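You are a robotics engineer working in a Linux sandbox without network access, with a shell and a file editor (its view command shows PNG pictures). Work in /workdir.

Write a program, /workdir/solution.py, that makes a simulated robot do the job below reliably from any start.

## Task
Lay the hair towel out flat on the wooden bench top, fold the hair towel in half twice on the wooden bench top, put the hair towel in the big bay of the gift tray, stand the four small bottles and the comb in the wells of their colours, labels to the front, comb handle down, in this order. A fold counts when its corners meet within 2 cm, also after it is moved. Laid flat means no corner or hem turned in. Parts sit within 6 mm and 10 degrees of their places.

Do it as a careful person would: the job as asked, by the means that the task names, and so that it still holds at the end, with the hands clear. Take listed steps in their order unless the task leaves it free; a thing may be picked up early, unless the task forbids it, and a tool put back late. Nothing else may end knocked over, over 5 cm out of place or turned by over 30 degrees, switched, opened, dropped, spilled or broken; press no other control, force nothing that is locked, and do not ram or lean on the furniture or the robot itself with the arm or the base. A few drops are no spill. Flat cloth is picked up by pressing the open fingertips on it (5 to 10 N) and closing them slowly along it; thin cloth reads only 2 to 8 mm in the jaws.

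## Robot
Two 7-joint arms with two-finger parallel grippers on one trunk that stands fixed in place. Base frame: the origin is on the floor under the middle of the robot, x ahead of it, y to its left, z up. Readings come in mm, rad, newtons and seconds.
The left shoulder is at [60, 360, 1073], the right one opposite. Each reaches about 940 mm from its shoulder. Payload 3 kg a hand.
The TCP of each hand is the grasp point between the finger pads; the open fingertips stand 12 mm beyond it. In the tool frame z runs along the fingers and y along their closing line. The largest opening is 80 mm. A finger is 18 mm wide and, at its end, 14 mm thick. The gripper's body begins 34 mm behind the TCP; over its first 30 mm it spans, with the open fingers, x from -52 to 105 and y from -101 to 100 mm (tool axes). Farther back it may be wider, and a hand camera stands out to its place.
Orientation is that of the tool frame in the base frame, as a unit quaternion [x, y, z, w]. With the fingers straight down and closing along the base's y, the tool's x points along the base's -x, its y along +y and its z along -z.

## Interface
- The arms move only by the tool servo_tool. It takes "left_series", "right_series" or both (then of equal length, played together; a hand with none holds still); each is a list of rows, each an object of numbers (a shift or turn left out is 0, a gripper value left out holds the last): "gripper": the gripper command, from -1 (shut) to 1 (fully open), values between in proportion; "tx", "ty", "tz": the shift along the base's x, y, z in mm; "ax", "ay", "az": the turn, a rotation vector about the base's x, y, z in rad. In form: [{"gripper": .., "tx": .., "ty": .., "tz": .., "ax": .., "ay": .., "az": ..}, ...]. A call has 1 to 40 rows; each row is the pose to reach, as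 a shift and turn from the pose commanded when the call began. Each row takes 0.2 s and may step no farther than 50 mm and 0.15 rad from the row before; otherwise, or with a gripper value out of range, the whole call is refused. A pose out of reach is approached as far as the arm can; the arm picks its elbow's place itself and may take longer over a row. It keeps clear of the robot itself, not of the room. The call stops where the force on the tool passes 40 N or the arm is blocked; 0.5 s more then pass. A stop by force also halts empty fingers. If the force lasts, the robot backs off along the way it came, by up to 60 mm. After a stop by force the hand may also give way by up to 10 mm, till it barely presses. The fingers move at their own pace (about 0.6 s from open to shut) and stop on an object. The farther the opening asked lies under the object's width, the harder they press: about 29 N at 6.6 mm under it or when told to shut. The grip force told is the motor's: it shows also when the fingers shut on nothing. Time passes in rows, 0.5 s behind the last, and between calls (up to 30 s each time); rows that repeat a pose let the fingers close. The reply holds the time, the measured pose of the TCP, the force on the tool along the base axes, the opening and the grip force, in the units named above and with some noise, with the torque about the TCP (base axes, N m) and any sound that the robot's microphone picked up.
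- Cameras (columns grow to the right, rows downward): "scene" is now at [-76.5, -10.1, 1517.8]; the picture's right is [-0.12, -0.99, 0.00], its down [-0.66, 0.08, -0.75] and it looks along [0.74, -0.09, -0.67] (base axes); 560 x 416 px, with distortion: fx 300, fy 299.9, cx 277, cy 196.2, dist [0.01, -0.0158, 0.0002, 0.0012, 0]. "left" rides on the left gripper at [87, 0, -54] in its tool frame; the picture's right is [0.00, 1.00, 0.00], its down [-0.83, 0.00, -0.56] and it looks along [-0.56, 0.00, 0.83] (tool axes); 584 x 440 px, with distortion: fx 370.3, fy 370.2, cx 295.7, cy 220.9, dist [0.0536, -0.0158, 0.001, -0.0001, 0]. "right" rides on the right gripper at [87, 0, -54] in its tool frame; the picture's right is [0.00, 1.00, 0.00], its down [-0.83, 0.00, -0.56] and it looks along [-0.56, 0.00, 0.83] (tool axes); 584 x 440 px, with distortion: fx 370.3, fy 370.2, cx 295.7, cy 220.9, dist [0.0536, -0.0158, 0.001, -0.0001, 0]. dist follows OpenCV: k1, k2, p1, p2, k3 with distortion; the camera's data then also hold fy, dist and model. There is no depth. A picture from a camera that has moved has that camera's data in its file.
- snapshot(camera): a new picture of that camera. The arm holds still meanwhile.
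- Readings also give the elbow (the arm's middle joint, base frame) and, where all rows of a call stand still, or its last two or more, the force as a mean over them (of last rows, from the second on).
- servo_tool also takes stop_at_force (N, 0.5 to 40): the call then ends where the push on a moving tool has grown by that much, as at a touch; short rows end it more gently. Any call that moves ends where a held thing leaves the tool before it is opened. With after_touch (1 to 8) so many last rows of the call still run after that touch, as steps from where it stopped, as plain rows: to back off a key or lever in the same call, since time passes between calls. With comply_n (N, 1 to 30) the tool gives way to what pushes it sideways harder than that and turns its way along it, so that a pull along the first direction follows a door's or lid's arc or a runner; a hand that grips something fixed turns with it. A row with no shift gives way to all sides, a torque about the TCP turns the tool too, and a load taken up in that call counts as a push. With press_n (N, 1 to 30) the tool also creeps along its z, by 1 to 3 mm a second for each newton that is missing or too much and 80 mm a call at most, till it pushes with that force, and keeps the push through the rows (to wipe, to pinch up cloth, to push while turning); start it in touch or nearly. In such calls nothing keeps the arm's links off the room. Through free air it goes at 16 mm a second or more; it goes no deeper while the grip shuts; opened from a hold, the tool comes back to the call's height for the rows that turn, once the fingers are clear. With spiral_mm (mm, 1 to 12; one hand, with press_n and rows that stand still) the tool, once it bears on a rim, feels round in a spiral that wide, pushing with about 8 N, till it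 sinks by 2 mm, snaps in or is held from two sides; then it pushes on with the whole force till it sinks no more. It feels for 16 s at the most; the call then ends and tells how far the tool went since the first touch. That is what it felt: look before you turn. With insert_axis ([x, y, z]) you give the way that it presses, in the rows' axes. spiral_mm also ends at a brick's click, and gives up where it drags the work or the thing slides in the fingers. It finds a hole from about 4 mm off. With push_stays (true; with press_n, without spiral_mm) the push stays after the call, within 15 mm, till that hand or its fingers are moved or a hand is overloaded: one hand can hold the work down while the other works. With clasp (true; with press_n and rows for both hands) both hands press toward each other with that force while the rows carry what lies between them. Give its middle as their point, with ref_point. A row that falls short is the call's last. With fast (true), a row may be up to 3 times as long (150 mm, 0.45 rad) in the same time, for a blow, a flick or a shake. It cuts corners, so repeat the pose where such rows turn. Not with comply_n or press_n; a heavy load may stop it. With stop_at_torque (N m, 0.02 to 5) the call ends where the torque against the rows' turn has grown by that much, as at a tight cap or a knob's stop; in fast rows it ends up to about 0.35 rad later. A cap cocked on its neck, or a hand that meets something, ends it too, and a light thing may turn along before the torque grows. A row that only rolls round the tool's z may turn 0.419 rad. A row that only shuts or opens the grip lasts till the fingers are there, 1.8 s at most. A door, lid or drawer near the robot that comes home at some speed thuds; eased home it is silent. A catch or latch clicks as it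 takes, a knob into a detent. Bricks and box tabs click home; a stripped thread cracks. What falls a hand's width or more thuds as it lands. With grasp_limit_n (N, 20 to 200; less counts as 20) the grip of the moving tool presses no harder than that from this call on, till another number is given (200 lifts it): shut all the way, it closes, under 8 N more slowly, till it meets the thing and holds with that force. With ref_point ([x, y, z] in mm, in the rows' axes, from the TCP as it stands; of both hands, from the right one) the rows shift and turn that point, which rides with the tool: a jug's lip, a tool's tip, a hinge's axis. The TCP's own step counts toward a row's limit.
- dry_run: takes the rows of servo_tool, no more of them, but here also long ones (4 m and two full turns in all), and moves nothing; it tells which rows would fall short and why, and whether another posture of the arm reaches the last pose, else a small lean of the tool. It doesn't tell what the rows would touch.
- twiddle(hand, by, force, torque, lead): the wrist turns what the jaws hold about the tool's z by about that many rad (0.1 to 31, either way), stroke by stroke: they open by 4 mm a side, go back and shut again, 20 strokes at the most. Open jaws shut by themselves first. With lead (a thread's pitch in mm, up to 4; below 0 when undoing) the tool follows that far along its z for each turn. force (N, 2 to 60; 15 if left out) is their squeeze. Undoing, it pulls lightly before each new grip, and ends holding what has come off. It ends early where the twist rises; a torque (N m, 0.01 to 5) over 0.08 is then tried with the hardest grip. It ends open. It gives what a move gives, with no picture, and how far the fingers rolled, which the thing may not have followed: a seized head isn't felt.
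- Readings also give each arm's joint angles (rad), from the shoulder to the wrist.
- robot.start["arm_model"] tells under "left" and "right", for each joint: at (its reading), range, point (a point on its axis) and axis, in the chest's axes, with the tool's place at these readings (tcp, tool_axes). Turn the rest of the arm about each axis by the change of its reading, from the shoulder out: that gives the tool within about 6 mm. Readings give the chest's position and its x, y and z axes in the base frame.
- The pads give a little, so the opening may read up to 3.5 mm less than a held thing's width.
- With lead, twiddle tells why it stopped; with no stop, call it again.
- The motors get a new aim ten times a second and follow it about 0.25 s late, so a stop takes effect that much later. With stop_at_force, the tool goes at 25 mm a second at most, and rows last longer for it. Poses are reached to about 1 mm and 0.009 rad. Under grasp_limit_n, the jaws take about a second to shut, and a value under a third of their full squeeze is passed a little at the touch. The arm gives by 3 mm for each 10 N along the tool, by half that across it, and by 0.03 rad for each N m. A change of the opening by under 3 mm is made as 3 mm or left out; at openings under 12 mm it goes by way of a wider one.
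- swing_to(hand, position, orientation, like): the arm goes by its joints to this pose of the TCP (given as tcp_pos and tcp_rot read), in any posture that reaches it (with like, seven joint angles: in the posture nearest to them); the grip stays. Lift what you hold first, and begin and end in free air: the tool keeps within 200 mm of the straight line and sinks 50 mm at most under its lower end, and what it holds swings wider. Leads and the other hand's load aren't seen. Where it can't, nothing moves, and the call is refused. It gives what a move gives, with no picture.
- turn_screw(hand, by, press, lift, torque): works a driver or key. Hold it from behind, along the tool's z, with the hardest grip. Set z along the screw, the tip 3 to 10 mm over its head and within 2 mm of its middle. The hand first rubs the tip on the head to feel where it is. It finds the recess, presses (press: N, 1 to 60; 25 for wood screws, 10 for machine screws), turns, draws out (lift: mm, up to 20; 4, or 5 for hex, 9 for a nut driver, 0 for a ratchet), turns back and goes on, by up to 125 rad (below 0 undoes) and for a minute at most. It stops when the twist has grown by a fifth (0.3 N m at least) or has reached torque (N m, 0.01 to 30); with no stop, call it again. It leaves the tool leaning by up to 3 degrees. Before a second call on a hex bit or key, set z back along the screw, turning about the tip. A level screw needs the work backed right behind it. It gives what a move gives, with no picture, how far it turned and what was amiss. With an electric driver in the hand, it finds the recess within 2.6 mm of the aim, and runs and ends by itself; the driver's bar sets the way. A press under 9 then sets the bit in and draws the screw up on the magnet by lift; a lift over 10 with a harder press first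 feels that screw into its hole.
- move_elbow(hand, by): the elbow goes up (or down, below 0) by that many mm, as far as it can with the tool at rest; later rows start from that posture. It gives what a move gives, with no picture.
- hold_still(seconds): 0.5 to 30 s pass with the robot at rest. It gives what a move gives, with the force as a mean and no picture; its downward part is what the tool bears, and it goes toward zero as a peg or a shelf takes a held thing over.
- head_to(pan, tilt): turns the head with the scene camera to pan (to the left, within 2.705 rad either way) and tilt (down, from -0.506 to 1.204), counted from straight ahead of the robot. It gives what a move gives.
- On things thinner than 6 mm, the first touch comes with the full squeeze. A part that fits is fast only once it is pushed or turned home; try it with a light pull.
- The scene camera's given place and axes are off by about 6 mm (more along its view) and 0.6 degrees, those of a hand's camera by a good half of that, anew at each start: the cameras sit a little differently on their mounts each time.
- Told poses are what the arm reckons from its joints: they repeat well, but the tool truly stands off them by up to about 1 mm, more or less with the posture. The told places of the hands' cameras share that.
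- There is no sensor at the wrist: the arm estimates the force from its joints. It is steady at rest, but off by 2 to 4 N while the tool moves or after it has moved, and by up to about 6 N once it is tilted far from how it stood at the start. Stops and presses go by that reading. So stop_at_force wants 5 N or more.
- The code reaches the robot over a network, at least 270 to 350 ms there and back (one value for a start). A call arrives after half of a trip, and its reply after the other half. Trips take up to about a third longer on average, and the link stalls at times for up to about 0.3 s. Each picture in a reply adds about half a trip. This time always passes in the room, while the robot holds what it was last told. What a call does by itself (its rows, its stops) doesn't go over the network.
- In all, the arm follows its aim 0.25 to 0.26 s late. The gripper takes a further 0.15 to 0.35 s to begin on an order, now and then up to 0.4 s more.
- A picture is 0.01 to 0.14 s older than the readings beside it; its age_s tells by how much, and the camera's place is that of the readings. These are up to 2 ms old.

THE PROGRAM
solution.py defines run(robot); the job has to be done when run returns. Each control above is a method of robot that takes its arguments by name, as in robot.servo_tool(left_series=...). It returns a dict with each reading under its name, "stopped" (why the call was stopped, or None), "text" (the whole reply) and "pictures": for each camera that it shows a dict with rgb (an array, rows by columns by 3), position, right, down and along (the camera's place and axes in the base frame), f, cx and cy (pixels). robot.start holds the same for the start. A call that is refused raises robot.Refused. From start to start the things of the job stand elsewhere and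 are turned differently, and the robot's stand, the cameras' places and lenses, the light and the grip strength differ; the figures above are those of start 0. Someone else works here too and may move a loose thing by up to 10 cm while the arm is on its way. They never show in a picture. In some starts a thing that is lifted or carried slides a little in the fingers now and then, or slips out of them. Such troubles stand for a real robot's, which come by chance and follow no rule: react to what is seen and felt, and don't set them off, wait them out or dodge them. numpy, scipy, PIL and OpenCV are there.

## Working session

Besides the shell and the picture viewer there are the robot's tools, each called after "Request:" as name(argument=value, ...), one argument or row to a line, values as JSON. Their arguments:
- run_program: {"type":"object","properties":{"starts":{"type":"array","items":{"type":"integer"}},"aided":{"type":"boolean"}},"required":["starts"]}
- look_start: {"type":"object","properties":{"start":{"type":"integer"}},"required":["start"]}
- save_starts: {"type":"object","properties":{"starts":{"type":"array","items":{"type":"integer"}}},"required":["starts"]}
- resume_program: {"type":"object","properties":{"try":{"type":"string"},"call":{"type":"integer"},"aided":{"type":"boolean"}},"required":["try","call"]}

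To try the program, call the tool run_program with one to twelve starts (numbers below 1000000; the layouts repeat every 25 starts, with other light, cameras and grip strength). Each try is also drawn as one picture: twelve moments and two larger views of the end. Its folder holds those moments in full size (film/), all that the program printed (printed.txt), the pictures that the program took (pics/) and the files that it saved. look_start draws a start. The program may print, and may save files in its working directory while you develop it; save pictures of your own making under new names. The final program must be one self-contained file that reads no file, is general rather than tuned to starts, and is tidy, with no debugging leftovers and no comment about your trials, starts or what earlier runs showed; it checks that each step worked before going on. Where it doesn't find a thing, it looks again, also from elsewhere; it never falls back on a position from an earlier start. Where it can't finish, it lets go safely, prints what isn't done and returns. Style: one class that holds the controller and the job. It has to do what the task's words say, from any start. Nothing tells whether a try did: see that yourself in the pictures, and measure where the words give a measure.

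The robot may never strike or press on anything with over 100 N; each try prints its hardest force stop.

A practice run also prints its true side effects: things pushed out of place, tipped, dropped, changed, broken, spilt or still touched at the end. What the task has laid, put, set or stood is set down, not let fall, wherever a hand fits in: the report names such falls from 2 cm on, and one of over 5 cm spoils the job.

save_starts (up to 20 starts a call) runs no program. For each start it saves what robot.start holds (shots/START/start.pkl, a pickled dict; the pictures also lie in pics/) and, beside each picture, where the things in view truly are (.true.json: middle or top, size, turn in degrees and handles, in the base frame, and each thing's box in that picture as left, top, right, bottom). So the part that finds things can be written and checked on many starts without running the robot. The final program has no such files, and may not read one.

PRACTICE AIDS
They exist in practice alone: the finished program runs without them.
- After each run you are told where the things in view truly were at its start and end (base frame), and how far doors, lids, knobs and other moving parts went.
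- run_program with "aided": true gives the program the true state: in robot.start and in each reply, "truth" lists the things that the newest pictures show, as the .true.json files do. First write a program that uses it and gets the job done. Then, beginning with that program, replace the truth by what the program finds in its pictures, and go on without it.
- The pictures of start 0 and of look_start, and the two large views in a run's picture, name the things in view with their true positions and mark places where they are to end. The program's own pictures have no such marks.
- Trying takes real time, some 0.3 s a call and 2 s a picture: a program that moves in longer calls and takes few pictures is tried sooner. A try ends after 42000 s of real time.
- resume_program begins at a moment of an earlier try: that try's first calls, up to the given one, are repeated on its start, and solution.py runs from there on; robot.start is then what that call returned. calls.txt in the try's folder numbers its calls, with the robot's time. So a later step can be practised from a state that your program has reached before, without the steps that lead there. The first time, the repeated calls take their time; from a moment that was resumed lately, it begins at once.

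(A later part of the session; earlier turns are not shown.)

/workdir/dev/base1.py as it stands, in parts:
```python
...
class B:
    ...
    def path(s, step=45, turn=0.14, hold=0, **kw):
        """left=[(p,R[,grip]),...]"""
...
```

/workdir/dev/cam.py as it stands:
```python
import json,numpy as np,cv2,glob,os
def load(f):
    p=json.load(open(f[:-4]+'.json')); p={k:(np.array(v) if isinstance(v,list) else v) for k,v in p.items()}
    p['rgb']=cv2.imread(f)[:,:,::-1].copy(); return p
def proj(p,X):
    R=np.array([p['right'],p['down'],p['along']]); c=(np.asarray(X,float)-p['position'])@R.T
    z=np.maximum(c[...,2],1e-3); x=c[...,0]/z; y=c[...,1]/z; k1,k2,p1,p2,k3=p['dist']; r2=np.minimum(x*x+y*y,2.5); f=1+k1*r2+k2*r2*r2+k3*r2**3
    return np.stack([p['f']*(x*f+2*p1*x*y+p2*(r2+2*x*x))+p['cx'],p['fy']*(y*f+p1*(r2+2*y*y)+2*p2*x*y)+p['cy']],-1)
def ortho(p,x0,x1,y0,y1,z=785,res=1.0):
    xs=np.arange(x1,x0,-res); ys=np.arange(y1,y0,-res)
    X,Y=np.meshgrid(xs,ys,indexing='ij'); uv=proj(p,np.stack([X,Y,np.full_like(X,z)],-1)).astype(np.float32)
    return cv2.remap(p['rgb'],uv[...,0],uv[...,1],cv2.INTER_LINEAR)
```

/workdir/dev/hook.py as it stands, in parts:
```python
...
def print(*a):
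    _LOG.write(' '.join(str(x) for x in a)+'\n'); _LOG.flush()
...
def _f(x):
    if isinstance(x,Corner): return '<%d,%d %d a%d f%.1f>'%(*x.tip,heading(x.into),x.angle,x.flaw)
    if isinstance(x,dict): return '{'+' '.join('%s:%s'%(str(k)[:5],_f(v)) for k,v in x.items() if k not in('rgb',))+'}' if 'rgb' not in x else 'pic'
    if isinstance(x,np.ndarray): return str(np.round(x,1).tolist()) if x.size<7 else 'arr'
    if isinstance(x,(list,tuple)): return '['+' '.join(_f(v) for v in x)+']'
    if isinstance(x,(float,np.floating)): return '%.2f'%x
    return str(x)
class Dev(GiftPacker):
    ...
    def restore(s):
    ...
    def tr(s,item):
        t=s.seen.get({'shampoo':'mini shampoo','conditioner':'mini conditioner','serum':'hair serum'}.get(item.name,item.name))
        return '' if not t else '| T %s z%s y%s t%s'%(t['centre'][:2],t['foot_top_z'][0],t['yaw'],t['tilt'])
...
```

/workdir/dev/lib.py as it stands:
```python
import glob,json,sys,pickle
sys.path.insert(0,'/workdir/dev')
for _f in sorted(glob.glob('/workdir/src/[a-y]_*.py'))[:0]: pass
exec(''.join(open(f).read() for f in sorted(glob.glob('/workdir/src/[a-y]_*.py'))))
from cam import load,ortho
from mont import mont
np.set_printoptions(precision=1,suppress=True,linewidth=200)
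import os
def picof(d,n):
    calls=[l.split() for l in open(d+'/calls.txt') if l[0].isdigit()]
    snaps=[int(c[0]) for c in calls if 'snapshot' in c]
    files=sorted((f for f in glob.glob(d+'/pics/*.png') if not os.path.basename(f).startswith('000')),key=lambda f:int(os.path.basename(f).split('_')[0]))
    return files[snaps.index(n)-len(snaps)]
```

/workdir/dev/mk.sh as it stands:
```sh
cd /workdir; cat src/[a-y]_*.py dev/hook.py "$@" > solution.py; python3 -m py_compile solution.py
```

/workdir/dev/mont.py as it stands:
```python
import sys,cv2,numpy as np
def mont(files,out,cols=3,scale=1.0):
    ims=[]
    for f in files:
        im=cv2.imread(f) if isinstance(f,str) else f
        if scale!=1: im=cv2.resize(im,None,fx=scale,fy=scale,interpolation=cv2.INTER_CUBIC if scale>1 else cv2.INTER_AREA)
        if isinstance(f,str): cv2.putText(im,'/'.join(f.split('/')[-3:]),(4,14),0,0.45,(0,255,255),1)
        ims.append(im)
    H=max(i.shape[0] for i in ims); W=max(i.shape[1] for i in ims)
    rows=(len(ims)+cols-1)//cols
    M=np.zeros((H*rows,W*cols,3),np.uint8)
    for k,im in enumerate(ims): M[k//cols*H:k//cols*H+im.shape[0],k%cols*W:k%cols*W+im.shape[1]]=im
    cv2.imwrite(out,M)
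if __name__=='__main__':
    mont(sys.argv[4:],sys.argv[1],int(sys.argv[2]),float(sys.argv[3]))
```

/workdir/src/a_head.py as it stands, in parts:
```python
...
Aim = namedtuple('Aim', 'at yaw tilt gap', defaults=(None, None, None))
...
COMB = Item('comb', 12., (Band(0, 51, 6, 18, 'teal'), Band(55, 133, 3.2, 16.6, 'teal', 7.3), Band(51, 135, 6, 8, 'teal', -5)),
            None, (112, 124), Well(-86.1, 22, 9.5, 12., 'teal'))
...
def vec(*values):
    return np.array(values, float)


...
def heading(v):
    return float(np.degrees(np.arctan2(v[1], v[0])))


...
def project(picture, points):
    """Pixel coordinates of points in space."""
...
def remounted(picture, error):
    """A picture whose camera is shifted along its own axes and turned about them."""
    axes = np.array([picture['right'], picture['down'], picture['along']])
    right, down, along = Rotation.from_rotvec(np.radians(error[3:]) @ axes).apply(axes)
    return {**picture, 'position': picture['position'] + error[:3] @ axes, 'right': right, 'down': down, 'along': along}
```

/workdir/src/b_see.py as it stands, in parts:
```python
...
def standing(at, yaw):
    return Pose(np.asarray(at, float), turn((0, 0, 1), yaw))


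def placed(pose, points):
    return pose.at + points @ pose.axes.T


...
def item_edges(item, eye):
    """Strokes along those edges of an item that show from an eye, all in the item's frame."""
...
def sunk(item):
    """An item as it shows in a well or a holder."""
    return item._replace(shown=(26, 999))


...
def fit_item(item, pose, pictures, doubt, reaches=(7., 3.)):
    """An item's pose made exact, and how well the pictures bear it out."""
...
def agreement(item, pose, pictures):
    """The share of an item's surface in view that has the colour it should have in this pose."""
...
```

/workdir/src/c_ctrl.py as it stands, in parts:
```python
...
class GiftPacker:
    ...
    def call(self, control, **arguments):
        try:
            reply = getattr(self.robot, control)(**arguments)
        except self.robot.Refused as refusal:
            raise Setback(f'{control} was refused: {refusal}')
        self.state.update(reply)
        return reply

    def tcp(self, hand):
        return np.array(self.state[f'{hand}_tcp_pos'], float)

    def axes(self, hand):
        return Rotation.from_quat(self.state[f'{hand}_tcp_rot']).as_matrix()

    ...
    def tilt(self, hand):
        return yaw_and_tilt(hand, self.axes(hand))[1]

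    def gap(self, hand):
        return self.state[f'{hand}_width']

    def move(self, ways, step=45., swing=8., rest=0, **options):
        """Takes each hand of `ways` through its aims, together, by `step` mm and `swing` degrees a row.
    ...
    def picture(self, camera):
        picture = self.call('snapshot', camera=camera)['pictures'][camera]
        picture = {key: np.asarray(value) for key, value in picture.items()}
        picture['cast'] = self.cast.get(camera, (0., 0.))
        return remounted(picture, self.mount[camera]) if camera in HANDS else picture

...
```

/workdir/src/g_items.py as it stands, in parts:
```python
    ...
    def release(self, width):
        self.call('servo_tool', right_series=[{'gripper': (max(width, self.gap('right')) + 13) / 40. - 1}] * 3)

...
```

```bash
cd /workdir; for k in 112 321 122; do echo == $k; cut -c1-220 runs/043_start$k/log.txt | grep -n 'comb\|Stand\|stopped\|down\|shut' | awk '/PLAN comb/{f=1} f' | head -34; done; echo 108;  cut -c1-220 runs/043_start108/log.txt | grep oil; echo 120;  cut -c1-200 runs/043_start120/log.txt | grep 'Stand\|PLAN'
```

```text
== 112
50:PLAN comb 4.38 6.00 [0.0, -5.0, 112.0] [[566.8, -350.1, 900.0] 92.00 [0.1, -0.1] None] [[827.4, -225.6, 896.0] 180.06 [0.0, 0.0] None]
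51:  hover comb [0.6, -1.1, 0.0] 0.58 | T [568.0, -359.0] z788.0 y-90.0 t0
52:  shut 5.90 6.00 23.80 [-0.1, -0.1, 0.4]
53:  held comb [-1.2, 1.3, 0.0] [0.1, -0.3, -0.0] 0.01 slid [-28.7, -1.0, 2.5] [15.1, 1.9, -2.0] 0.25 [833.0, -225.8, 819.1] 5.90 | T [837.0, -226.0] z820.0 y0.0 t0
55:  down  [0.9, -0.1, -0.8] [-0.10 -1.10 2.70]
57:  inspect comb [836.6, -225.8, 784.0] [-1.3, 0.6, 57.3] 45.57 0.24 0.00 0 | T [848.0, -221.0] z783.0 y0.0 t15
58:  not kept comb [5.7, -3.8, 0.2] 0.24
59:  search comb [837.6, -248.3, 817.2] [0.4, 0.9, -0.0] 151.36 0.47
60:  not kept comb [-0.2, 0.3, 4.4] 0.49
61:  search comb [822.9, -250.0, 788.0] [0.0, 0.0, 1.0] 148.36 0.33
62:  inspect comb [820.0, -242.6, 788.0] [2.3, -0.4, 57.3] 47.88 0.11 0.00 0 | T [848.0, -221.0] z783.0 y0.0 t15
63:  hunt comb [832.0, -254.8, 826.5] [0.4, 0.9, 0.0] 0.56
64:  inspect comb [837.2, -254.8, 833.8] [20.2, 53.4, -4.9] 162.22 0.10 0.00 0 | T [848.0, -221.0] z783.0 y0.0 t15
65:  hunt comb [836.4, -224.6, 784.0] [-0.1, 0.0, 1.0] 0.30
66:  inspect comb [832.9, -224.1, 783.8] [-1.7, 1.9, 57.2] -95.89 0.25 0.00 0 | T [848.0, -221.0] z783.0 y0.0 t15
== 321
46:PLAN comb 2.81 6.00 [0.0, -5.0, 112.0] [[563.5, -446.4, 900.0] -89.97 [0.2, 0.0] None] [[828.9, -326.8, 896.0] -0.21 [0.0, 0.0] None]
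47:  hover comb [-0.2, 1.0, -0.0] 0.38 | T [563.0, -454.0] z788.0 y-92.0 t0
48:  shut 5.90 6.00 28.20 [-0.1, -0.5, -0.0]
49:   #122 stopped stopped in row 6 (right hand): the held thing left the tool; the commanded pose is now the measured one
50:#122 t261 transfer  -> !! stopped in row 6 (right hand): the held thing left the tool; | w 79.9 0.0 | 
51:Standing the things in their wells: stopped in row 6 (right hand): the held thing left the tool; the commanded pose is now the measured one.
53:  not kept comb [-3.8, -3.8, -0.0] 0.00
54:  search comb [565.6, -473.4, 813.9] [-0.0, -1.0, -0.1] -2.30 0.66
55:  inspect comb [566.5, -473.1, 811.1] [-2.4, -56.9, -6.6] 177.51 0.63 0.00 0 | T [562.0, -539.0] z780.0 y88.0 t97
56:PLAN comb 24.67 6.00 [0.0, -5.0, 124.0] [[561.2, -596.8, 801.8] -92.36 [2.2, 44.1] None] [[829.7, -326.0, 908.0] -0.22 [52.5, -0.2] None]
57:  hover comb [-1.7, -1.6, -0.2] 0.45 | T [562.0, -539.0] z780.0 y88.0 t97
58:  shut 5.90 6.00 28.20 [0.2, -0.2, 0.1]
59:  held comb [0.4, -1.1, 0.0] [0.0, -0.1, 0.0] 0.43 slid [0.1, -0.8, 0.0] [0.1, -0.6, -0.0] 0.40 [835.0, -327.3, 819.4] 5.90 | T [837.0, -327.0] z819.0 y0.0 t0
61:  held comb [0.0, 0.1, -0.4] [0.0, 0.0, -0.0] 0.36 slid [-0.1, -1.8, -36.9] [0.5, 0.2, 15.3] 0.63 [566.3, -473.0, 846.8] 5.90 | T [563.0, -539.0] z815.0 y84.0 t97
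62:  down  [1.2, 1.1, -3.2] [-1.30 -0.20 1.10]
64:Standing the things in their wells: the wells are not where they were.
66:  not kept comb [0.8, -0.6, 4.7] 0.58
67:  search comb [561.0, -607.0, 802.4] [0.1, 1.0, 0.1] 176.79 0.64
68:  inspect comb [561.7, -607.4, 793.3] [3.2, 56.4, 9.3] -3.72 0.50 0.00 0 | T [564.0, -542.0] z780.0 y88.0 t96
69:PLAN comb 14.72 6.00 [0.0, -5.0, 124.0] [[568.4, -486.0, 818.4] 84.97 [-1.3, -50.7] None] [[829.6, -325.7, 908.0] -0.18 [30.0, -0.1] None]
70:  hover comb [0.2, -1.5, -0.2] 0.54 | T [564.0, -542.0] z780.0 y88.0 t96
71:  shut 5.90 6.00 27.80 [0.1, -0.3, 0.4]
72:  held comb [-1.1, -0.4, 0.0] [0.0, -0.1, 0.0] 0.57 slid [-0.2, -0.4, -1.1] [0.0, -0.1, 0.0] 0.58 [834.7, -326.2, 819.0] 5.90 | T [838.0, -326.0] z817.0 y0.0 t176
74:   #181 stopped stopped in row 4 (right hand): the force on the tool changed by as much as was asked; the commanded pose now l
75:  down stopped in row 4 (ri [-0.9, 0.1, 25.5] [-1.00 -0.90 0.60]
76:  held comb [-0.1, -0.0, 0.0] [0.0, -0.1, -0.0] 0.56 slid [-0.0, -0.0, -0.0] [0.1, -0.1, -0.0] 0.56 [835.2, -326.5, 820.1] 5.90 | T [840.0, -326.0] z818.0 y0.0 t176
78:   #185 stopped stopped in row 5 (right hand): the force on the tool changed by as much as was asked; the commanded pose now l
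79:  down stopped in row 5 (ri [0.4, 0.4, 25.6] [-1.00 -1.70 0.00]
80:  held comb [-0.5, -0.1, 0.0] [0.0, -0.1, -0.0] 0.59 slid [-0.1, -0.1, -0.5] [0.0, -0.1, -0.0] 0.59 [835.5, -325.7, 820.2] 5.90 | T [840.0, -325.0] z817.0 y0.0 t176
82:   #189 stopped stopped in row 4 (right hand): the force on the tool changed by as much as was asked; the commanded pose now l
83:  down stopped in row 4 (ri [-0.7, 0.2, 25.5] [1.00 -1.70 0.10]
84:  held comb [0.1, -0.1, -0.0] [0.0, 0.0, 0.0] 0.56 slid [-0.0, -0.1, 0.3] [0.1, 0.0, 0.0] 0.56 [835.2, -325.8, 819.7] 5.90 | T [840.0, -325.0] z817.0 y0.0 t176
86:   #193 stopped stopped in row 5 (right hand): the force on the tool changed by as much as was asked; the commanded pose now l
87:  down stopped in row 5 (ri [-0.5, -0.7, 25.6] [1.60 -0.40 -0.40]
== 122
62:PLAN comb 2.02 6.00 [0.0, -5.0, 112.0] [[567.6, -549.1, 900.0] -87.53 [-0.3, -0.4] None] [[828.0, -425.0, 896.0] 0.33 [0.0, 0.0] None]
63:  hover comb [0.7, 0.3, -0.0] 0.43 | T [568.0, -559.0] z788.0 y-90.0 t0
64:  shut 6.00 6.00 39.10 [0.6, 0.2, 0.4]
65:   #162 stopped stopped in row 5 (right hand): the held thing left the tool; the commanded pose is now the measured one
66:#162 t346 transfer  -> !! stopped in row 5 (right hand): the held thing left the tool; | w 79.9 0.0 | 
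67:Standing the things in their wells: stopped in row 5 (right hand): the held thing left the tool; the commanded pose is now the measured one.
69:  inspect comb [566.6, -551.9, 788.0] [0.1, 0.2, 57.3] -175.03 0.65 0.00 0 | T [567.0, -556.0] z788.0 y-87.0 t0
70:PLAN comb 4.98 6.00 [0.0, -5.0, 112.0] [[566.3, -546.6, 900.0] 94.97 [-0.1, -0.2] None] [[837.9, -425.1, 896.0] 0.13 [0.0, 0.0] None]
71:  hover comb [1.4, -1.7, 0.0] 0.57 | T [567.0, -556.0] z788.0 y-87.0 t0
72:  shut 6.00 6.00 38.70 [0.5, -0.2, 0.5]
73:   #186 stopped stopped in row 3 (right hand): the force on the tool changed by as much as was asked; the commanded pose now l
74:  held comb [0.1, -0.2, -0.0] [0.1, -0.4, -0.0] 0.38 slid [0.7, 0.2, -7.8] [0.3, -1.1, -0.0] 0.43 [833.0, -424.7, 835.2] 4.80 | T [833.0, -426.0] z806.0 y-179.0 t5
77:Standing the things in their wells: the right hand fell short of [ 840. -425. 1022.].
78:   #190 stopped stopped in row 13 (right hand): the force on the tool changed by as much as was asked; the commanded pose now 
80:  not kept comb [-1.4, 0.3, 0.0] 0.00
81:  search comb [893.8, -457.8, 805.3] [-0.9, 0.4, 0.1] 57.43 0.18
82:  hunt comb [661.2, -439.7, 812.1] [1.0, 0.2, 0.1] 0.24
83:  inspect comb [660.4, -438.2, 811.1] [56.3, 8.9, 5.9] -77.15 0.12 0.00 0 | T [769.0, -424.0] z784.0 y0.0 t105
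84:  hunt comb [837.0, -426.4, 784.0] [-0.0, 0.0, 1.0] 0.01
85:  hunt comb [835.0, -421.2, 828.3] [-1.0, 0.0, -0.1] 0.44
86:  inspect comb [834.2, -425.2, 833.0] [-56.2, 2.2, -11.1] -92.13 0.31 0.00 0 | T [769.0, -424.0] z784.0 y0.0 t105
87:  not kept comb [1.5, 1.7, -7.2] 0.15
88:  search comb [898.5, -459.8, 804.8] [-0.9, 0.3, 0.1] -109.28 0.19
89:  hunt comb [673.6, -438.5, 812.3] [1.0, 0.2, 0.2] 0.26
90:  inspect comb [673.9, -437.8, 812.8] [56.2, 9.1, 6.3] -76.18 0.14 0.00 0 | T [769.0, -424.0] z784.0 y0.0 t105
91:  hunt comb [837.0, -426.3, 784.0] [-0.0, 0.0, 1.0] 0.01
92:  hunt comb [706.1, -422.2, 819.9] [1.0, -0.0, 0.1] 0.43
93:  inspect comb [701.8, -419.4, 818.5] [56.9, -1.8, 6.3] -91.71 0.33 0.00 0 | T [769.0, -424.0] z784.0 y0.0 t105
108
  search hair oil [588.2, -617.8, 781.4] [0.0, 0.0, 1.0] 0.00 0.23
  inspect hair oil [588.3, -618.3, 780.0] [0.0, 0.0, 57.3] 12.00 0.48 3.83 12.00 | T [589.0, -618.0] z780.0 y5.0 t0
PLAN hair oil 0.98 28 [0.0, 0.0, 55.0] [[588.3, -618.3, 835.0] 42.00 [0.0, 0.0] None] [[832.7, -257.2, 839.0] 30.06 [0.0, 0.0] None]
  hover hair oil [0.2, 0.1, 0.0] 0.39 | T [589.0, -618.0] z780.0 y5.0 t0
  held hair oil [1.3, 0.6, -0.0] [-1.0, 0.0, -0.0] 0.44 slid [1.2, 0.5, 0.4] [-1.3, -0.2, -0.0] 0.46 [832.2, -257.6, 819.3] 27.30 | T [832.0, -257.0] z819.0 y-12.0 t1
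  inspect hair oil [833.5, -257.1, 784.0] [-1.6, -0.1, 57.3] 0.06 0.49 10.58 -13.00 | T [832.0, -257.0] z784.0 y-12.0 t0
120
PLAN hair oil 7.32 18 [0.0, 0.0, 79.0] [[586.3, -391.3, 867.0] -59.00 [3.9, -6.4] None] [[832.5, -257.0, 863.0] 60.02 [3.7, 6.5] None]
PLAN shampoo 37.92 37.00 [0.0, 0.0, 78.0] [[645.3, -390.2, 866.0] 128.83 [32.9, -40.9] None] [[832.5, -164.0, 862.0] 180.02 [52.5, 0.0] None]
Standing the things in their wells: the shampoo is not where it was.
PLAN shampoo 37.33 37.00 [0.0, 0.0, 78.0] [[645.5, -390.3, 866.0] 128.59 [32.7, -41.0] None] [[832.3, -165.3, 862.0] 179.89 [52.5, -0.1] None]
Standing the things in their wells: the shampoo is not where it was.
PLAN shampoo 47.77 23.00 [0.0, 0.0, 78.0] [[645.3, -389.9, 866.0] 38.56 [-11.7, -9.4] None] [[663.7, -25.9, 858.0] 60.00 [-7.5, -13.0] None]
PLAN shampoo 7.50 37.00 [0.0, 0.0, 78.0] [[663.1, -27.2, 858.0] -28.63 [6.6, -3.6] None] [[832.3, -165.2, 862.0] -0.07 [7.5, -0.0] None]
PLAN conditioner 15.89 23.00 [0.0, 0.0, 86.0] [[627.3, -495.0, 874.0] 76.51 [7.0, 29.2] None] [[832.2, -214.2, 870.0] 89.93 [0.0, 30.0] None]
PLAN serum 11.39 18 [0.0, 0.0, 85.0] [[567.6, -515.1, 873.0] 29.00 [13.1, 7.3] None] [[832.1, -293.0, 869.0] -60.07 [7.5, -13.0] None]
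PLAN comb 2.38 6.00 [0.0, -5.0, 112.0] [[566.9, -450.5, 900.0] -88.00 [0.3, -0.1] None] [[827.1, -327.2, 896.0] -0.07 [0.0, 0.0] None]
```

```bash
cd /workdir; cat > dev/ov.py <<'E'
import sys; sys.path.insert(0,'/workdir/dev')
from lib import *
def state(d,n):
    H=pickle.load(open(d+'/states.pkl','rb')); return H[min(n,len(H))-1][2]
def pic(d,n):
    st=state(d,n); return remounted({**load(picof(d,n)),'cast':st['cast']['right']},st['mount']['right'])
def overlay(p,item,poses,at,size=90,k=4):
    u,v=project(p,at).astype(int); x0,y0=u-size,v-size
    im=cv2.warpAffine(p['rgb'][:,:,::-1],np.array([[k,0,-x0*k+(k-1)/2],[0,k,-y0*k+(k-1)/2]],float),(2*size*k,2*size*k),flags=cv2.INTER_CUBIC)
    im=np.clip(im*1.5,0,255).astype(np.uint8)
    for pose,c in zip(poses,[(0,0,255),(0,255,255),(255,0,255)]):
        for q in project(p,placed(pose,item_edges(item,(p['position']-pose.at)@pose.axes)))[:,0]:
            cv2.circle(im,(int((q[0]-x0)*k+(k-1)/2),int((q[1]-y0)*k+(k-1)/2)),1,c,-1)
    return im
E
cat > /tmp/u.py <<'E'
import sys; sys.path.insert(0,'/workdir/dev')
from ov import *
d='runs/043_start304'
print([l for l in open(d+'/calls.txt')][127:136])
T=standing((834.5,-326.5,784),90)
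ims=[overlay(pic(d,n),sunk(COMB),[T],vec(834,-326,860),100) for n in (132,134)]
mont(ims,'/tmp/m.png',2)
E
python3 /tmp/u.py
```

```text
['128 282.3 s servo_tool\n', '129 284.1 s servo_tool\n', '130 285.8 s servo_tool\n', '131 287.9 s servo_tool\n', '132 288.2 s snapshot\n', '133 291.7 s servo_tool\n', '134 292.0 s snapshot\n', '135 295.2 s servo_tool\n', '136 295.6 s snapshot\n']
```

View /tmp/m.png

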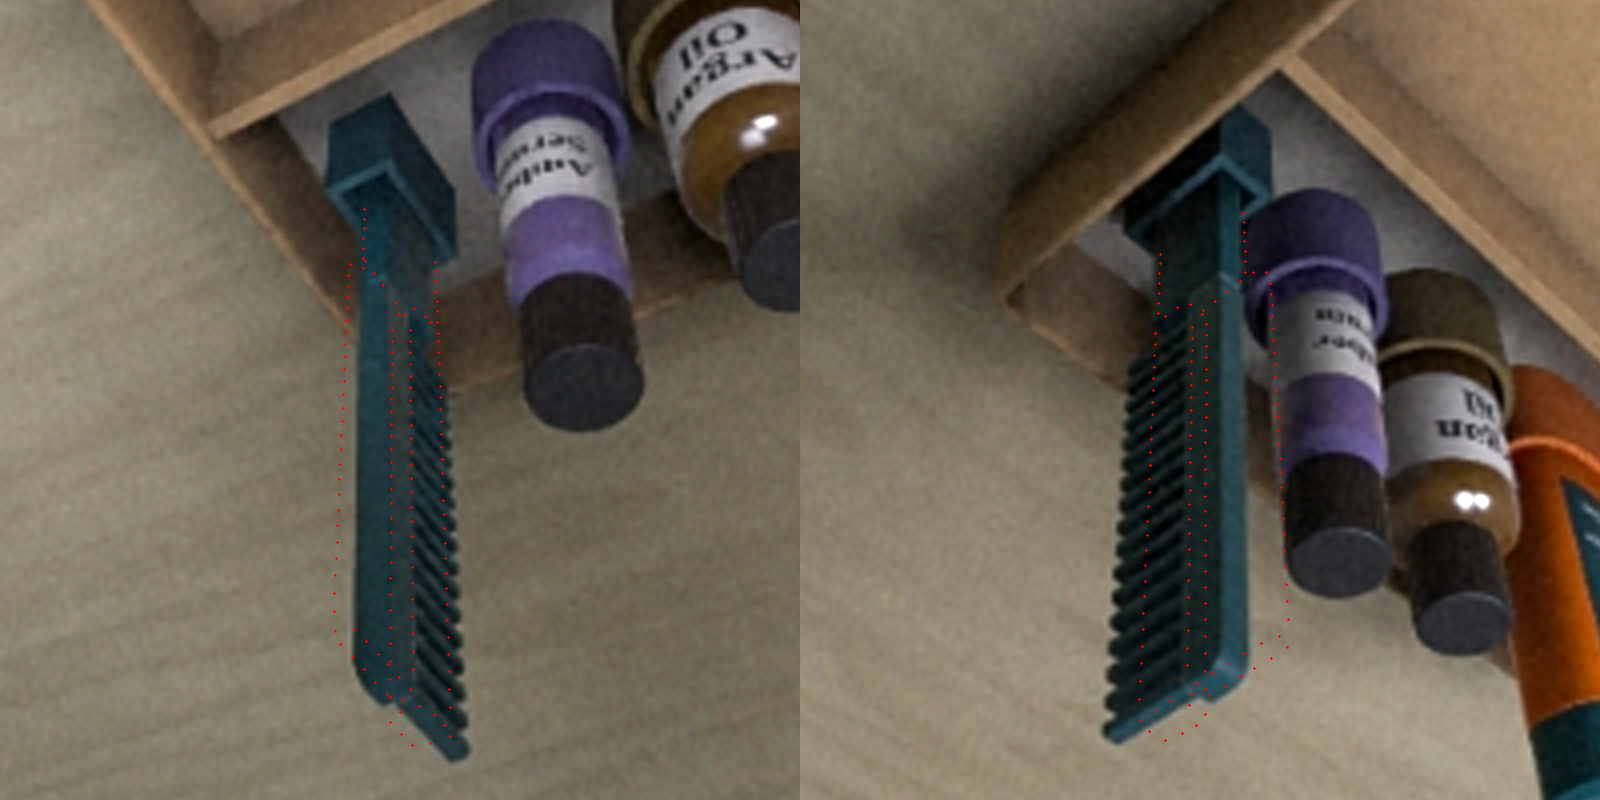

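```bash
cd /workdir; cat > /tmp/u.py <<'E'
import sys; sys.path.insert(0,'/workdir/dev')
from ov import *
d='runs/043_start304'
P=[pic(d,n) for n in (132,134)]
for a in range(0,360,30):
    T=standing((834.2,-328.3,784),-90+a)
    p,s=fit_item(sunk(COMB),T,P,vec(4,4,0,0,0,10)); print(a,p.at,'%.0f sup %.2f agr %.2f'%(heading(p.axes[:,0]),s,agreement(sunk(COMB),p,P)))
T=standing((834.2,-328.3,784),-90)
p,s=fit_item(sunk(COMB),T,P,vec(2,2,0,3,3,2),(3.,)); print(p.at,p.axes[:,2]*57,heading(p.axes[:,0]),s,agreement(sunk(COMB),p,P))
mont([overlay(q,sunk(COMB),[p],vec(834,-326,860),100) for q in P],'/tmp/m.png',2)
E
python3 /tmp/u.py
```

```text
0 [ 835.6 -327.3  784. ] -90 sup 0.69 agr 0.62
30 [ 829.1 -330.1  784. ] -64 sup 0.51 agr 0.63
60 [ 829.3 -330.7  784. ] -25 sup 0.50 agr 0.58
90 [ 837.1 -327.8  784. ] 25 sup 0.47 agr 0.59
120 [ 836.3 -328.3  784. ] 33 sup 0.52 agr 0.59
150 [ 833.8 -331.   784. ] 63 sup 0.62 agr 0.69
180 [ 834.4 -330.6  784. ] 66 sup 0.52 agr 0.69
210 [ 833.2 -325.9  784. ] 119 sup 0.48 agr 0.60
240 [ 834.  -325.5  784. ] 161 sup 0.45 agr 0.61
270 [ 834.7 -327.4  784. ] 176 sup 0.41 agr 0.52
300 [ 832.5 -324.7  784. ] -147 sup 0.60 agr 0.54
330 [ 829.  -328.3  784. ] -125 sup 0.54 agr 0.68
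[ 834.8 -327.7  784. ] [ 0.4  0.1 57. ] -89.82644311883239 0.6897444004762532 0.6032132770494022
```

View /tmp/m.png

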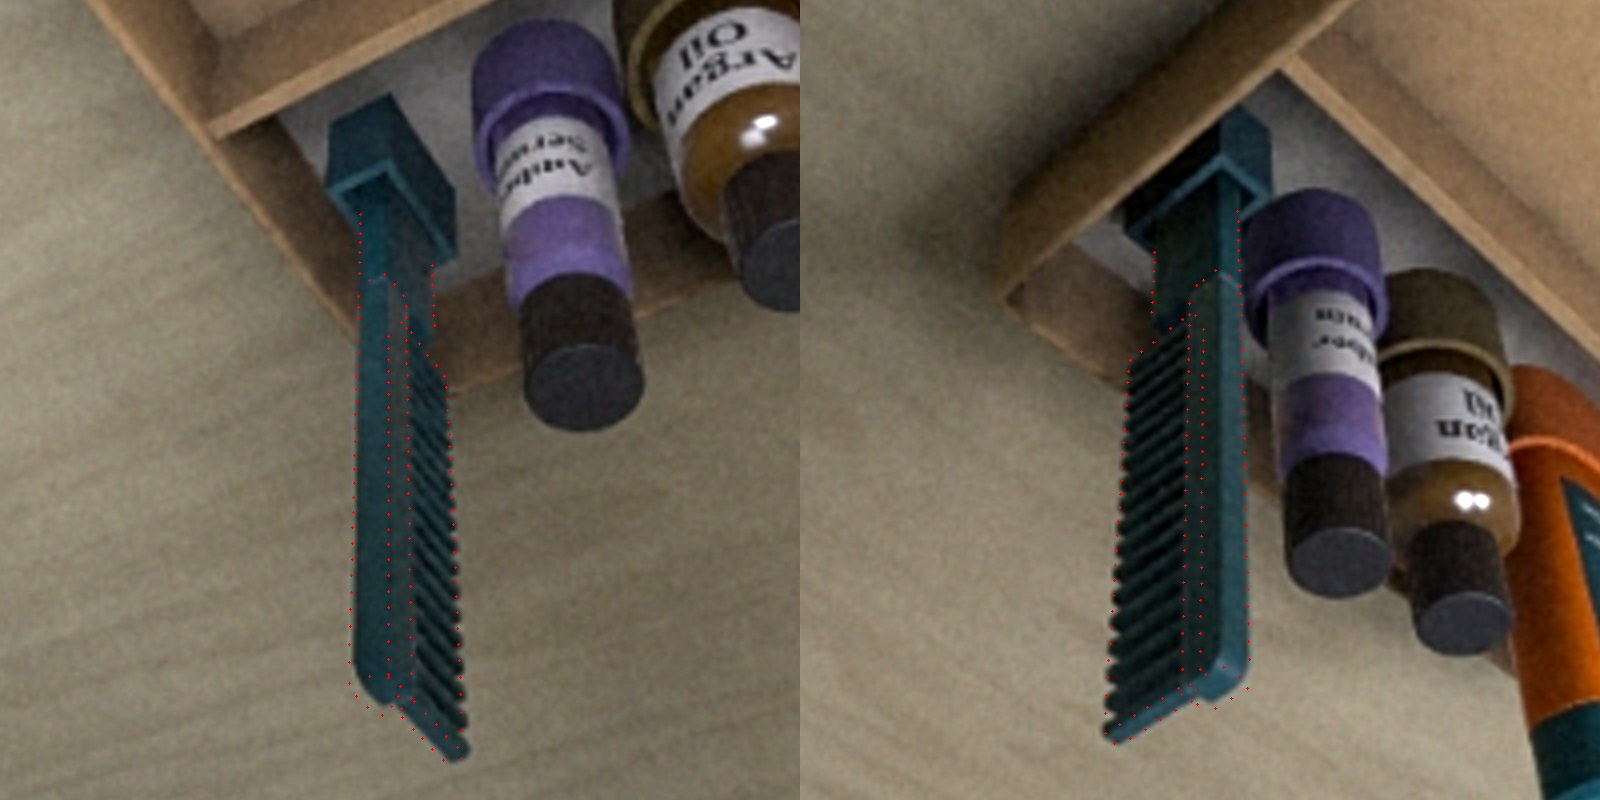

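```bash
cd /workdir; cut -c1-250 runs/043_start122/log.txt | sed -n 70,80p; sed -n 181,192p runs/043_start122/calls.txt; cut -c1-250 runs/043_start307/log.txt | sed -n 8,22p; cut -c1-200 runs/043_start122/log.txt | grep -v comb | sed -n 8,40p; grep -h "held" runs/043*/log.txt | grep -v comb | python3 -c "
import sys,re
for l in sys.stdin:
    n=[float(x) for x in re.findall(r'-?\d+\.?\d*',l)]
    k=n[14:17]; T=n[18:21]
    print(l.split()[1][:4],'%.2f/%.2f'%(n[6],n[13]),'dz%.0f'%(T[2]-k[2]),'t%d'%n[-1],end='; ')"
```

```text
PLAN comb 4.98 6.00 [0.0, -5.0, 112.0] [[566.3, -546.6, 900.0] 94.97 [-0.1, -0.2] None] [[837.9, -425.1, 896.0] 0.13 [0.0, 0.0] None]
  hover comb [1.4, -1.7, 0.0] 0.57 | T [567.0, -556.0] z788.0 y-87.0 t0
  shut 6.00 6.00 38.70 [0.5, -0.2, 0.5]
   #186 stopped stopped in row 3 (right hand): the force on the tool changed by as much as was asked; the commanded pose now l
  held comb [0.1, -0.2, -0.0] [0.1, -0.4, -0.0] 0.38 slid [0.7, 0.2, -7.8] [0.3, -1.1, -0.0] 0.43 [833.0, -424.7, 835.2] 4.80 | T [833.0, -426.0] z806.0 y-179.0 t5
  tray [-0.5, -0.4, 0.0] 0.59 [832.4, -425.4, 784.0]
#189 t403 transfer  -> !! the right hand fell short of [ 840. -425. 1022.] | w 79.9 4.8 | 
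Standing the things in their wells: the right hand fell short of [ 840. -425. 1022.].
   #190 stopped stopped in row 13 (right hand): the force on the tool changed by as much as was asked; the commanded pose now 
#200 t428 measure_tray [] -> None | w 79.9 79.9 | 
  not kept comb [-1.4, 0.3, 0.0] 0.00
181 387.0 s snapshot
182 390.2 s servo_tool
183 391.9 s servo_tool
184 394.3 s servo_tool
185 398.4 s servo_tool
186 399.8 s servo_tool
187 400.2 s snapshot
188 401.8 s servo_tool
189 403.4 s servo_tool
190 406.9 s servo_tool
191 408.6 s servo_tool
192 410.2 s servo_tool
  search comb [564.1, -451.8, 788.0] [0.0, 0.0, 1.0] -179.04 0.45
  inspect shampoo [639.8, -560.5, 798.0] [1.4, -57.3, 1.0] 1.37 0.77 0.00 0 | T [641.0, -613.0] z779.0 y2.0 t90
PLAN shampoo 29.33 22.60 [0.0, 0.0, 96.0] [[642.1, -656.5, 799.7] -89.08 [-1.9, 44.0] None] [[833.5, -164.6, 880.0] 89.79 [0.2, 45.0] None]
  hover shampoo [0.2, 0.7, -0.0] 0.69 | T [641.0, -613.0] z779.0 y2.0 t90
  shut 22.80 22.60 21.90 [0.2, 0.4, -0.4]
   #26 stopped stopped in row 7 (right hand): the held thing left the tool; the commanded pose is now the measured one
   #26 heard: thud
#26 t66 transfer  -> !! stopped in row 7 (right hand): the held thing left the tool; | w 80.2 0.0 | 
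Standing the things in their wells: stopped in row 7 (right hand): the held thing left the tool; the commanded pose is now the measured one.
#35 t87 measure_tray [] -> None | w 80.2 79.4 | 
  not kept shampoo [-2.5, -0.1, -4.5] 0.24
  search shampoo [638.2, -536.9, 796.4] [-0.0, -1.0, 0.0] -0.56 0.71
  inspect hair oil [734.5, -442.4, 780.0] [0.0, 0.0, 57.3] 3.00 0.45 13.41 3.00 | T [734.0, -442.0] z780.0 y-175.0 t0
PLAN hair oil 1.33 28 [0.0, 0.0, 55.0] [[734.5, -442.4, 835.0] 138.00 [0.0, 0.0] None] [[833.3, -257.5, 839.0] 134.94 [0.0, 0.0] None]
  hover hair oil [-0.8, 1.6, 0.0] 0.39 | T [734.0, -442.0] z780.0 y-175.0 t0
  inspect hair oil [650.4, -646.7, 793.2] [0.4, -57.3, 1.6] 0.15 0.50 19.86 80.00 | T [651.0, -688.0] z778.0 y180.0 t90
PLAN hair oil 57.44 18 [-0.6, 3.3, 79.1] [[651.0, -725.6, 798.8] -87.83 [3.9, 35.9] None] [[659.9, -127.0, 859.1] 45.00 [37.1, 37.1] None]
  hover hair oil [-0.0, -0.0, 0.0] 0.46 | T [651.0, -688.0] z778.0 y180.0 t90
  shut 17.30 18 23.30 [0.1, 0.6, 0.2]
  held hair oil [1.4, 1.0, -0.0] [-0.4, 0.2, -0.0] 0.41 slid [1.4, 1.0, 0.1] [-0.8, -0.2, -0.0] 0.40 [662.4, -125.2, 816.0] 17.30 | T [665.0, -126.0] z814.0 y-59.0 t2
   #31 stopped stopped in row 13 (right hand): the force on the tool changed by as much as was asked; the commanded pose now 
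  down stopped in row 13 (r [0.8, 0.5, 1.4] [-2.40 0.50 2.60]
#32 t80 transfer  -> None | w 79.9 30.2 | 
  inspect hair oil [662.7, -125.8, 780.0] [0.0, 0.0, 57.3] 120.00 0.46 16.68 0.00 | T [663.0, -127.0] z780.0 y-59.0 t0
  not kept hair oil [-3.5, 4.8, 0.0] 0.74
  search hair oil [568.7, -459.4, 810.5] [1.0, 0.1, 0.0] 0.54 0.13
  hunt hair oil [797.7, -446.8, 781.6] [0.0, 0.0, 1.0] 0.15
  inspect hair oil [798.9, -445.2, 780.0] [0.0, 0.0, 57.3] -93.00 0.07 0.00 -93.00 | T [663.0, -127.0] z780.0 y-59.0 t0
  hunt hair oil [827.5, -357.2, 784.1] [0.0, -0.1, 1.0] 0.00
  hunt hair oil [660.9, -126.9, 781.6] [0.0, 0.0, 1.0] 0.51
  inspect hair oil [662.4, -125.8, 780.0] [0.0, 0.0, 57.3] -60.00 0.44 16.54 -60.00 | T [663.0, -127.0] z780.0 y-59.0 t0
  inspect hair oil [662.4, -126.0, 780.0] [0.0, 0.0, 57.3] -60.00 0.44 16.94 0.00 | T [663.0, -127.0] z780.0 y-59.0 t0
PLAN hair oil 0.00 28 [0.0, 0.0, 55.0] [[662.4, -126.0, 835.0] 105.00 [0.0, 0.0] None] [[832.6, -356.0, 839.0] -14.67 [0.0, 0.0] None]
  hover hair oil [0.1, 0.7, 0.0] 0.24 | T [663.0, -127.0] z780.0 y-59.0 t0
  shut 27.40 28 22.70 [-0.1, -0.3, -0.2]
  held hair oil [2.0, -0.1, 0.0] [-0.4, 0.4, -0.0] 0.45 slid [1.2, 0.1, 1.8] [-1.5, 0.7, -0.0] 0.46 [832.4, -356.2, 820.1] 27.40 | T [834.0, -358.0] z820.0 y-178.0 t0
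  tray [-0.2, 0.6, 0.0] 0.65 [832.4, -355.4, 784.0]
  down  [1.2, -0.4, 0.2] [-0.60 -0.70 4.00]
#72 t163 transfer  -> None | w 79.9 40.3 | 
  inspect hair oil [833.4, -356.1, 784.0] [-1.4, 0.2, 57.3] -179.66 0.43 5.53 4.00 | T [833.0, -358.0] z784.0 y-178.0 t0
  inspect conditioner [627.7, -593.5, 788.0] [0.0, 0.0, 57.3] 166.06 0.75 0.00 0 | T [628.0, -595.0] z788.0 y-105.0 t0
PLAN conditioner 18.36 23.00 [0.0, 0.0, 86.0] [[627.7, -593.5, 874.0] 76.06 [7.2, 29.1] None] [[832.3, -312.0, 870.0] 90.33 [-0.2, 30.0] None]
  hover conditioner [0.7, -1.2, 0.0] 0.67 | T [628.0, -595.0] z788.0 y-105.0 t0
  shut 22.60 23.00 22.80 [0.1, -0.3, -0.0]
  held conditioner [1.2, -0.9, 0.0] [-0.4, -0.8, -0.0] 0.50 slid [1.2, -1.3, -0.4] [-0.4, 0.0, -0.0] 0.52 [832.0, -311.9, 820.1] 22.60 | T [833.0, -313.0] z820.0 y-91.0 t1
  tray [-0.4, -2.3, 0.0] 0.36 [831.9, -314.3, 784.0]
  down  [0.5, -0.2, -0.4] [-0.20 -2.10 1.90]
#96 t214 transfer  -> None | w 79.9 35.5 | 
hair 0.44/0.46 dz-0 t1; Traceback (most recent call last):
  File "<string>", line 6, in <module>
    print(l.split()[1][:4],'%.2f/%.2f'%(n[6],n[13]),'dz%.0f'%(T[2]-k[2]),'t%d'%n[-1],end='; ')
                                        ~^^^
IndexError: list index out of range
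```

```bash
cd /workdir; grep -H "  held" runs/043*/log.txt | python3 -c "
import sys,re
for l in sys.stdin:
    s=l.split('/')[1][9:]; l=l.split(':',1)[1]
    n=[float(x) for x in re.findall(r'-?\d+\.?\d*',l)]
    k=n[14:17]; T=n[18:21]
    print(s,l.split()[1][:4],'%.2f/%.2f'%(n[6],n[13]),'dz%.0f'%(T[2]-k[2]),'t%d'%n[-1],end='; ')"
cat > dev/b5.py <<'E'
def run(robot):
    j=Dev(robot); j.restore()
    for t in robot.start.get('truth',[]): j.seen[t['name']]=t
    def show(tag):
        j.picture('right'); print(tag,_f(j.tcp('right')),j.gap('right'),j.state['right_grip_force'],j.tr(COMB))
    show('start')
    p=j.tcp('right')
    for k in range(5):
        for z in (30,60,90,120,150):
            s=j.move({'right':Aim(p+(0,0,z),None,j.tilt('right'))},step=30.); show('up%d'%z)
            if s: print(j.state['text']); return
        s=j.move({'right':Aim(p+(100,0,150))},step=30.); show('out')
        s=j.move({'right':Aim(p+(0,0,150))},step=30.); show('in')
        j.move({'right':Aim(p+(0,0,40))},step=30.); j.move({'right':Aim(p)},step=5.,stop_at_force=6.); show('down')
        j.release(6.); j.call('servo_tool', right_series=[{'gripper': -1.}] * 2, grasp_limit_n=40.); p=j.tcp('right')
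E
sh dev/mk.sh dev/b5.py
```

```text
108 hair 0.44/0.46 dz-0 t1; 108 sham 0.78/0.78 dz-0 t1; 108 cond 0.43/0.50 dz0 t0; 108 seru 0.25/0.28 dz-1 t0; 108 comb 0.48/0.49 dz0 t1; 112 hair 0.26/0.29 dz-0 t1; 112 sham 0.66/0.67 dz1 t0; 112 cond 0.43/0.46 dz0 t0; 112 seru 0.34/0.43 dz2 t0; 112 seru 0.38/0.39 dz1 t0; 112 comb 0.01/0.25 dz1 t0; 119 sham 0.74/0.74 dz-0 t0; 119 hair 0.44/0.43 dz0 t0; 119 cond 0.48/0.52 dz-1 t1; 119 seru 0.42/0.45 dz1 t0; 119 comb 0.47/0.48 dz-0 t1; 120 hair 0.32/0.30 dz0 t1; 120 sham 0.50/0.53 dz-0 t0; 120 sham 0.58/0.63 dz0 t0; 120 cond 0.45/0.48 dz-0 t1; 120 seru 0.40/0.42 dz-0 t1; 120 comb 0.48/0.47 dz-0 t0; 122 hair 0.41/0.40 dz-2 t2; 122 hair 0.45/0.46 dz-0 t0; 122 cond 0.50/0.52 dz-0 t1; 122 seru 0.38/0.44 dz0 t0; 122 sham 0.28/0.30 dz-1 t1; 122 comb 0.38/0.43 dz-29 t5; 303 hair 0.41/0.52 dz-5 t0; 303 sham 0.74/0.76 dz-1 t0; 303 cond 0.46/0.47 dz-1 t0; 303 seru 0.40/0.45 dz0 t0; 303 comb 0.59/0.58 dz0 t1; 304 hair 0.30/0.34 dz-0 t0; 304 sham 0.82/0.83 dz0 t0; 304 cond 0.53/0.52 dz-3 t0; 304 seru 0.37/0.39 dz1 t0; 304 comb 0.50/0.50 dz0 t1; 304 comb 0.41/0.45 dz-1 t1; 304 comb 0.41/0.51 dz-1 t1; 304 comb 0.42/0.48 dz-0 t1; 304 comb 0.50/0.51 dz-0 t1; 304 comb 0.51/0.55 dz-0 t2; 304 comb 0.44/0.48 dz-0 t1; 304 comb 0.45/0.52 dz-0 t1; 304 comb 0.45/0.51 dz0 t1; 307 hair 0.22/0.23 dz-0 t0; 307 cond 0.43/0.46 dz0 t1; 307 seru 0.37/0.40 dz-0 t0; 307 comb 0.43/0.43 dz0 t0; 311 hair 0.39/0.48 dz1 t0; 311 sham 0.61/0.77 dz0 t0; 311 cond 0.42/0.47 dz1 t1; 311 seru 0.33/0.41 dz0 t0; 311 comb 0.46/0.45 dz-1 t0; 317 sham 0.75/0.76 dz-0 t0; 317 hair 0.22/0.24 dz-0 t0; 317 cond 0.44/0.48 dz-0 t0; 317 seru 0.38/0.42 dz1 t0; 317 comb 0.42/0.42 dz0 t0; 321 hair 0.42/0.46 dz-1 t1; 321 sham 0.49/0.56 dz-0 t0; 321 cond 0.50/0.54 dz-1 t0; 321 seru 0.37/0.39 dz0 t0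; 321 comb 0.43/0.40 dz-0 t0; 321 comb 0.36/0.63 dz-32 t97; 321 comb 0.57/0.58 dz-2 t176; 321 comb 0.56/0.56 dz-2 t176; 321 comb 0.59/0.59 dz-3 t176; 321 comb 0.56/0.56 dz-3 t176; 321 comb 0.01/0.37 dz-52 t97; 322 hair 0.33/0.37 dz-1 t1; 322 cond 0.88/0.88 dz-0 t0; 322 seru 0.42/0.47 dz-0 t0; 322 hair 0.20/0.21 dz-1 t0; 322 sham 0.28/0.31 dz0 t0; 322 comb 0.45/0.46 dz-0 t0; 
```

Request:
resume_program(
  try="043_start122",
  call=183,
  aided=true,
)

```text
start 122: the program ran to its end; ended at 499 s after 96 calls; force stops 0; side effects: none; picture: runs/044_start122/film.png
truly, at the start (base frame, mm): hair towel middle [653.0, 25.0, 808.0], its own corners [[765.0, 58.0, 783.0], [631.0, 9.0, 785.0], [557.0, 118.0, 784.0], [688.0, -64.0, 783.0]], 21% lying open; wooden bench top top [770.0, -250.0, 780.0], turned -90.0 degrees; big bay of the gift tray top [667.0, -340.0, 784.0], turned -90.0 degrees; mini shampoo middle [747.0, -607.0, 833.0], turned -76.0 degrees; mini conditioner middle [628.0, -595.0, 841.0], turned -105.0 degrees; hair oil middle [651.0, -688.0, 794.0], turned 180.0 degrees; hair serum middle [568.0, -615.0, 833.0], turned -90.0 degrees; comb middle [568.0, -559.0, 855.0], turned -90.0 degrees
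truly, at the end (base frame, mm): hair towel middle [653.0, 25.0, 808.0], its own corners [[765.0, 58.0, 783.0], [631.0, 9.0, 785.0], [557.0, 118.0, 784.0], [688.0, -64.0, 783.0]], 21% lying open; wooden bench top top [770.0, -250.0, 780.0], turned -90.0 degrees; big bay of the gift tray top [667.0, -340.0, 784.0], turned -90.0 degrees; mini shampoo middle [834.0, -264.0, 837.0], turned -91.0 degrees; mini conditioner middle [833.0, -314.0, 837.0], turned -91.0 degrees; hair oil middle [833.0, -358.0, 825.0], turned -178.0 degrees; hair serum middle [834.0, -392.0, 829.0], turned 178.0 degrees; comb middle [575.0, -640.0, 801.0], turned 95.0 degrees; kit board middle [598.0, -552.0, 795.0], turned -85.0 degrees; gift tray middle [705.0, -340.0, 798.0], turned -90.0 degrees
truly, parts that move: top drawer unit drawer slides from 0 (shut) to 455 (open) mm: 0 at the start, 0 to 0 on the way, 0 at the end
```

```bash
cd /workdir; cut -c1-200 runs/044_start122/log.txt | head -50
```

```text
restored /workdir/runs/043_start122/states.pkl 183
start [565.8, -546.2, 900.6] 6.0 39.1 | T [567.0, -556.0] z788.0 y-85.0 t0
up30 [565.9, -546.0, 930.8] 4.8 39.1 | T [567.0, -554.0] z787.0 y-85.0 t5
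up60 [565.5, -546.5, 959.8] 4.8 38.7 | T [566.0, -554.0] z816.0 y-85.0 t5
up90 [566.2, -546.4, 990.9] 4.8 38.4 | T [567.0, -554.0] z847.0 y-84.0 t5
up120 [565.6, -546.4, 1020.5] 4.8 38.8 | T [566.0, -554.0] z877.0 y-84.0 t5
up150 [566.5, -545.4, 1050.5] 4.8 38.9 | T [567.0, -553.0] z907.0 y-84.0 t5
out [664.2, -546.8, 1050.8] 4.8 38.9 | T [665.0, -555.0] z907.0 y-84.0 t5
in [565.8, -546.7, 1049.7] 4.8 39.1 | T [566.0, -554.0] z907.0 y-84.0 t5
   #200 stopped stopped in row 5 (right hand): the force on the tool changed by as much as was asked; the commanded pose now l
down [566.4, -546.3, 930.9] 4.8 39.0 | T [566.0, -553.0] z787.0 y-84.0 t6
up30 [566.8, -545.4, 959.9] 0.0 30.3 | T [575.0, -640.0] z780.0 y95.0 t97
up60 [567.2, -545.6, 991.2] 0.0 30.7 | T [575.0, -640.0] z780.0 y95.0 t97
up90 [566.7, -545.9, 1020.7] 0.0 30.9 | T [575.0, -640.0] z780.0 y95.0 t97
up120 [566.7, -545.0, 1050.9] 0.0 29.9 | T [575.0, -640.0] z780.0 y95.0 t97
up150 [567.2, -545.3, 1080.9] 0.0 30.0 | T [575.0, -640.0] z780.0 y95.0 t97
out [666.7, -545.3, 1081.3] 0.0 30.2 | T [575.0, -640.0] z780.0 y95.0 t97
in [566.9, -545.6, 1080.0] 0.0 30.5 | T [575.0, -640.0] z780.0 y95.0 t97
down [566.9, -545.2, 930.9] 0.0 30.0 | T [575.0, -640.0] z780.0 y95.0 t97
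up30 [566.9, -545.7, 960.9] 0.0 30.0 | T [575.0, -640.0] z780.0 y95.0 t97
up60 [567.3, -544.8, 991.3] 0.0 30.5 | T [575.0, -640.0] z780.0 y95.0 t97
up90 [566.9, -546.0, 1021.3] 0.0 29.9 | T [575.0, -640.0] z780.0 y95.0 t97
up120 [566.8, -544.9, 1050.6] 0.0 30.5 | T [575.0, -640.0] z780.0 y95.0 t97
up150 [567.0, -545.0, 1081.7] 0.0 30.1 | T [575.0, -640.0] z780.0 y95.0 t97
out [667.1, -544.9, 1081.5] 0.0 30.4 | T [575.0, -640.0] z780.0 y95.0 t97
in [566.2, -545.2, 1079.8] 0.0 29.8 | T [575.0, -640.0] z780.0 y95.0 t97
down [566.6, -544.6, 930.7] 0.0 29.6 | T [575.0, -640.0] z780.0 y95.0 t97
up30 [566.5, -544.9, 961.0] 0.0 30.6 | T [575.0, -640.0] z780.0 y95.0 t97
up60 [567.0, -544.9, 990.3] 0.0 30.6 | T [575.0, -640.0] z780.0 y95.0 t97
up90 [566.7, -544.4, 1021.3] 0.0 30.5 | T [575.0, -640.0] z780.0 y95.0 t97
up120 [566.2, -544.7, 1050.0] 0.0 30.4 | T [575.0, -640.0] z780.0 y95.0 t97
up150 [567.2, -544.4, 1081.1] 0.0 29.9 | T [575.0, -640.0] z780.0 y95.0 t97
out [666.7, -544.0, 1080.9] 0.0 30.1 | T [575.0, -640.0] z780.0 y95.0 t97
in [566.6, -545.0, 1080.0] 0.0 30.4 | T [575.0, -640.0] z780.0 y95.0 t97
down [566.1, -543.7, 930.8] 0.0 30.8 | T [575.0, -640.0] z780.0 y95.0 t97
up30 [566.4, -543.9, 960.8] 0.0 30.4 | T [575.0, -640.0] z780.0 y95.0 t97
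up60 [566.3, -543.8, 990.9] 0.0 30.4 | T [575.0, -640.0] z780.0 y95.0 t97
up90 [566.2, -543.9, 1021.3] 0.0 30.2 | T [575.0, -640.0] z780.0 y95.0 t97
up120 [565.9, -543.0, 1051.2] 0.0 30.6 | T [575.0, -640.0] z780.0 y95.0 t97
up150 [565.5, -544.4, 1080.7] 0.0 30.7 | T [575.0, -640.0] z780.0 y95.0 t97
out [667.1, -543.2, 1081.2] 0.0 29.7 | T [575.0, -640.0] z780.0 y95.0 t97
in [566.0, -544.3, 1079.9] 0.0 30.4 | T [575.0, -640.0] z780.0 y95.0 t97
down [565.5, -544.1, 930.9] 0.0 29.7 | T [575.0, -640.0] z780.0 y95.0 t97
```

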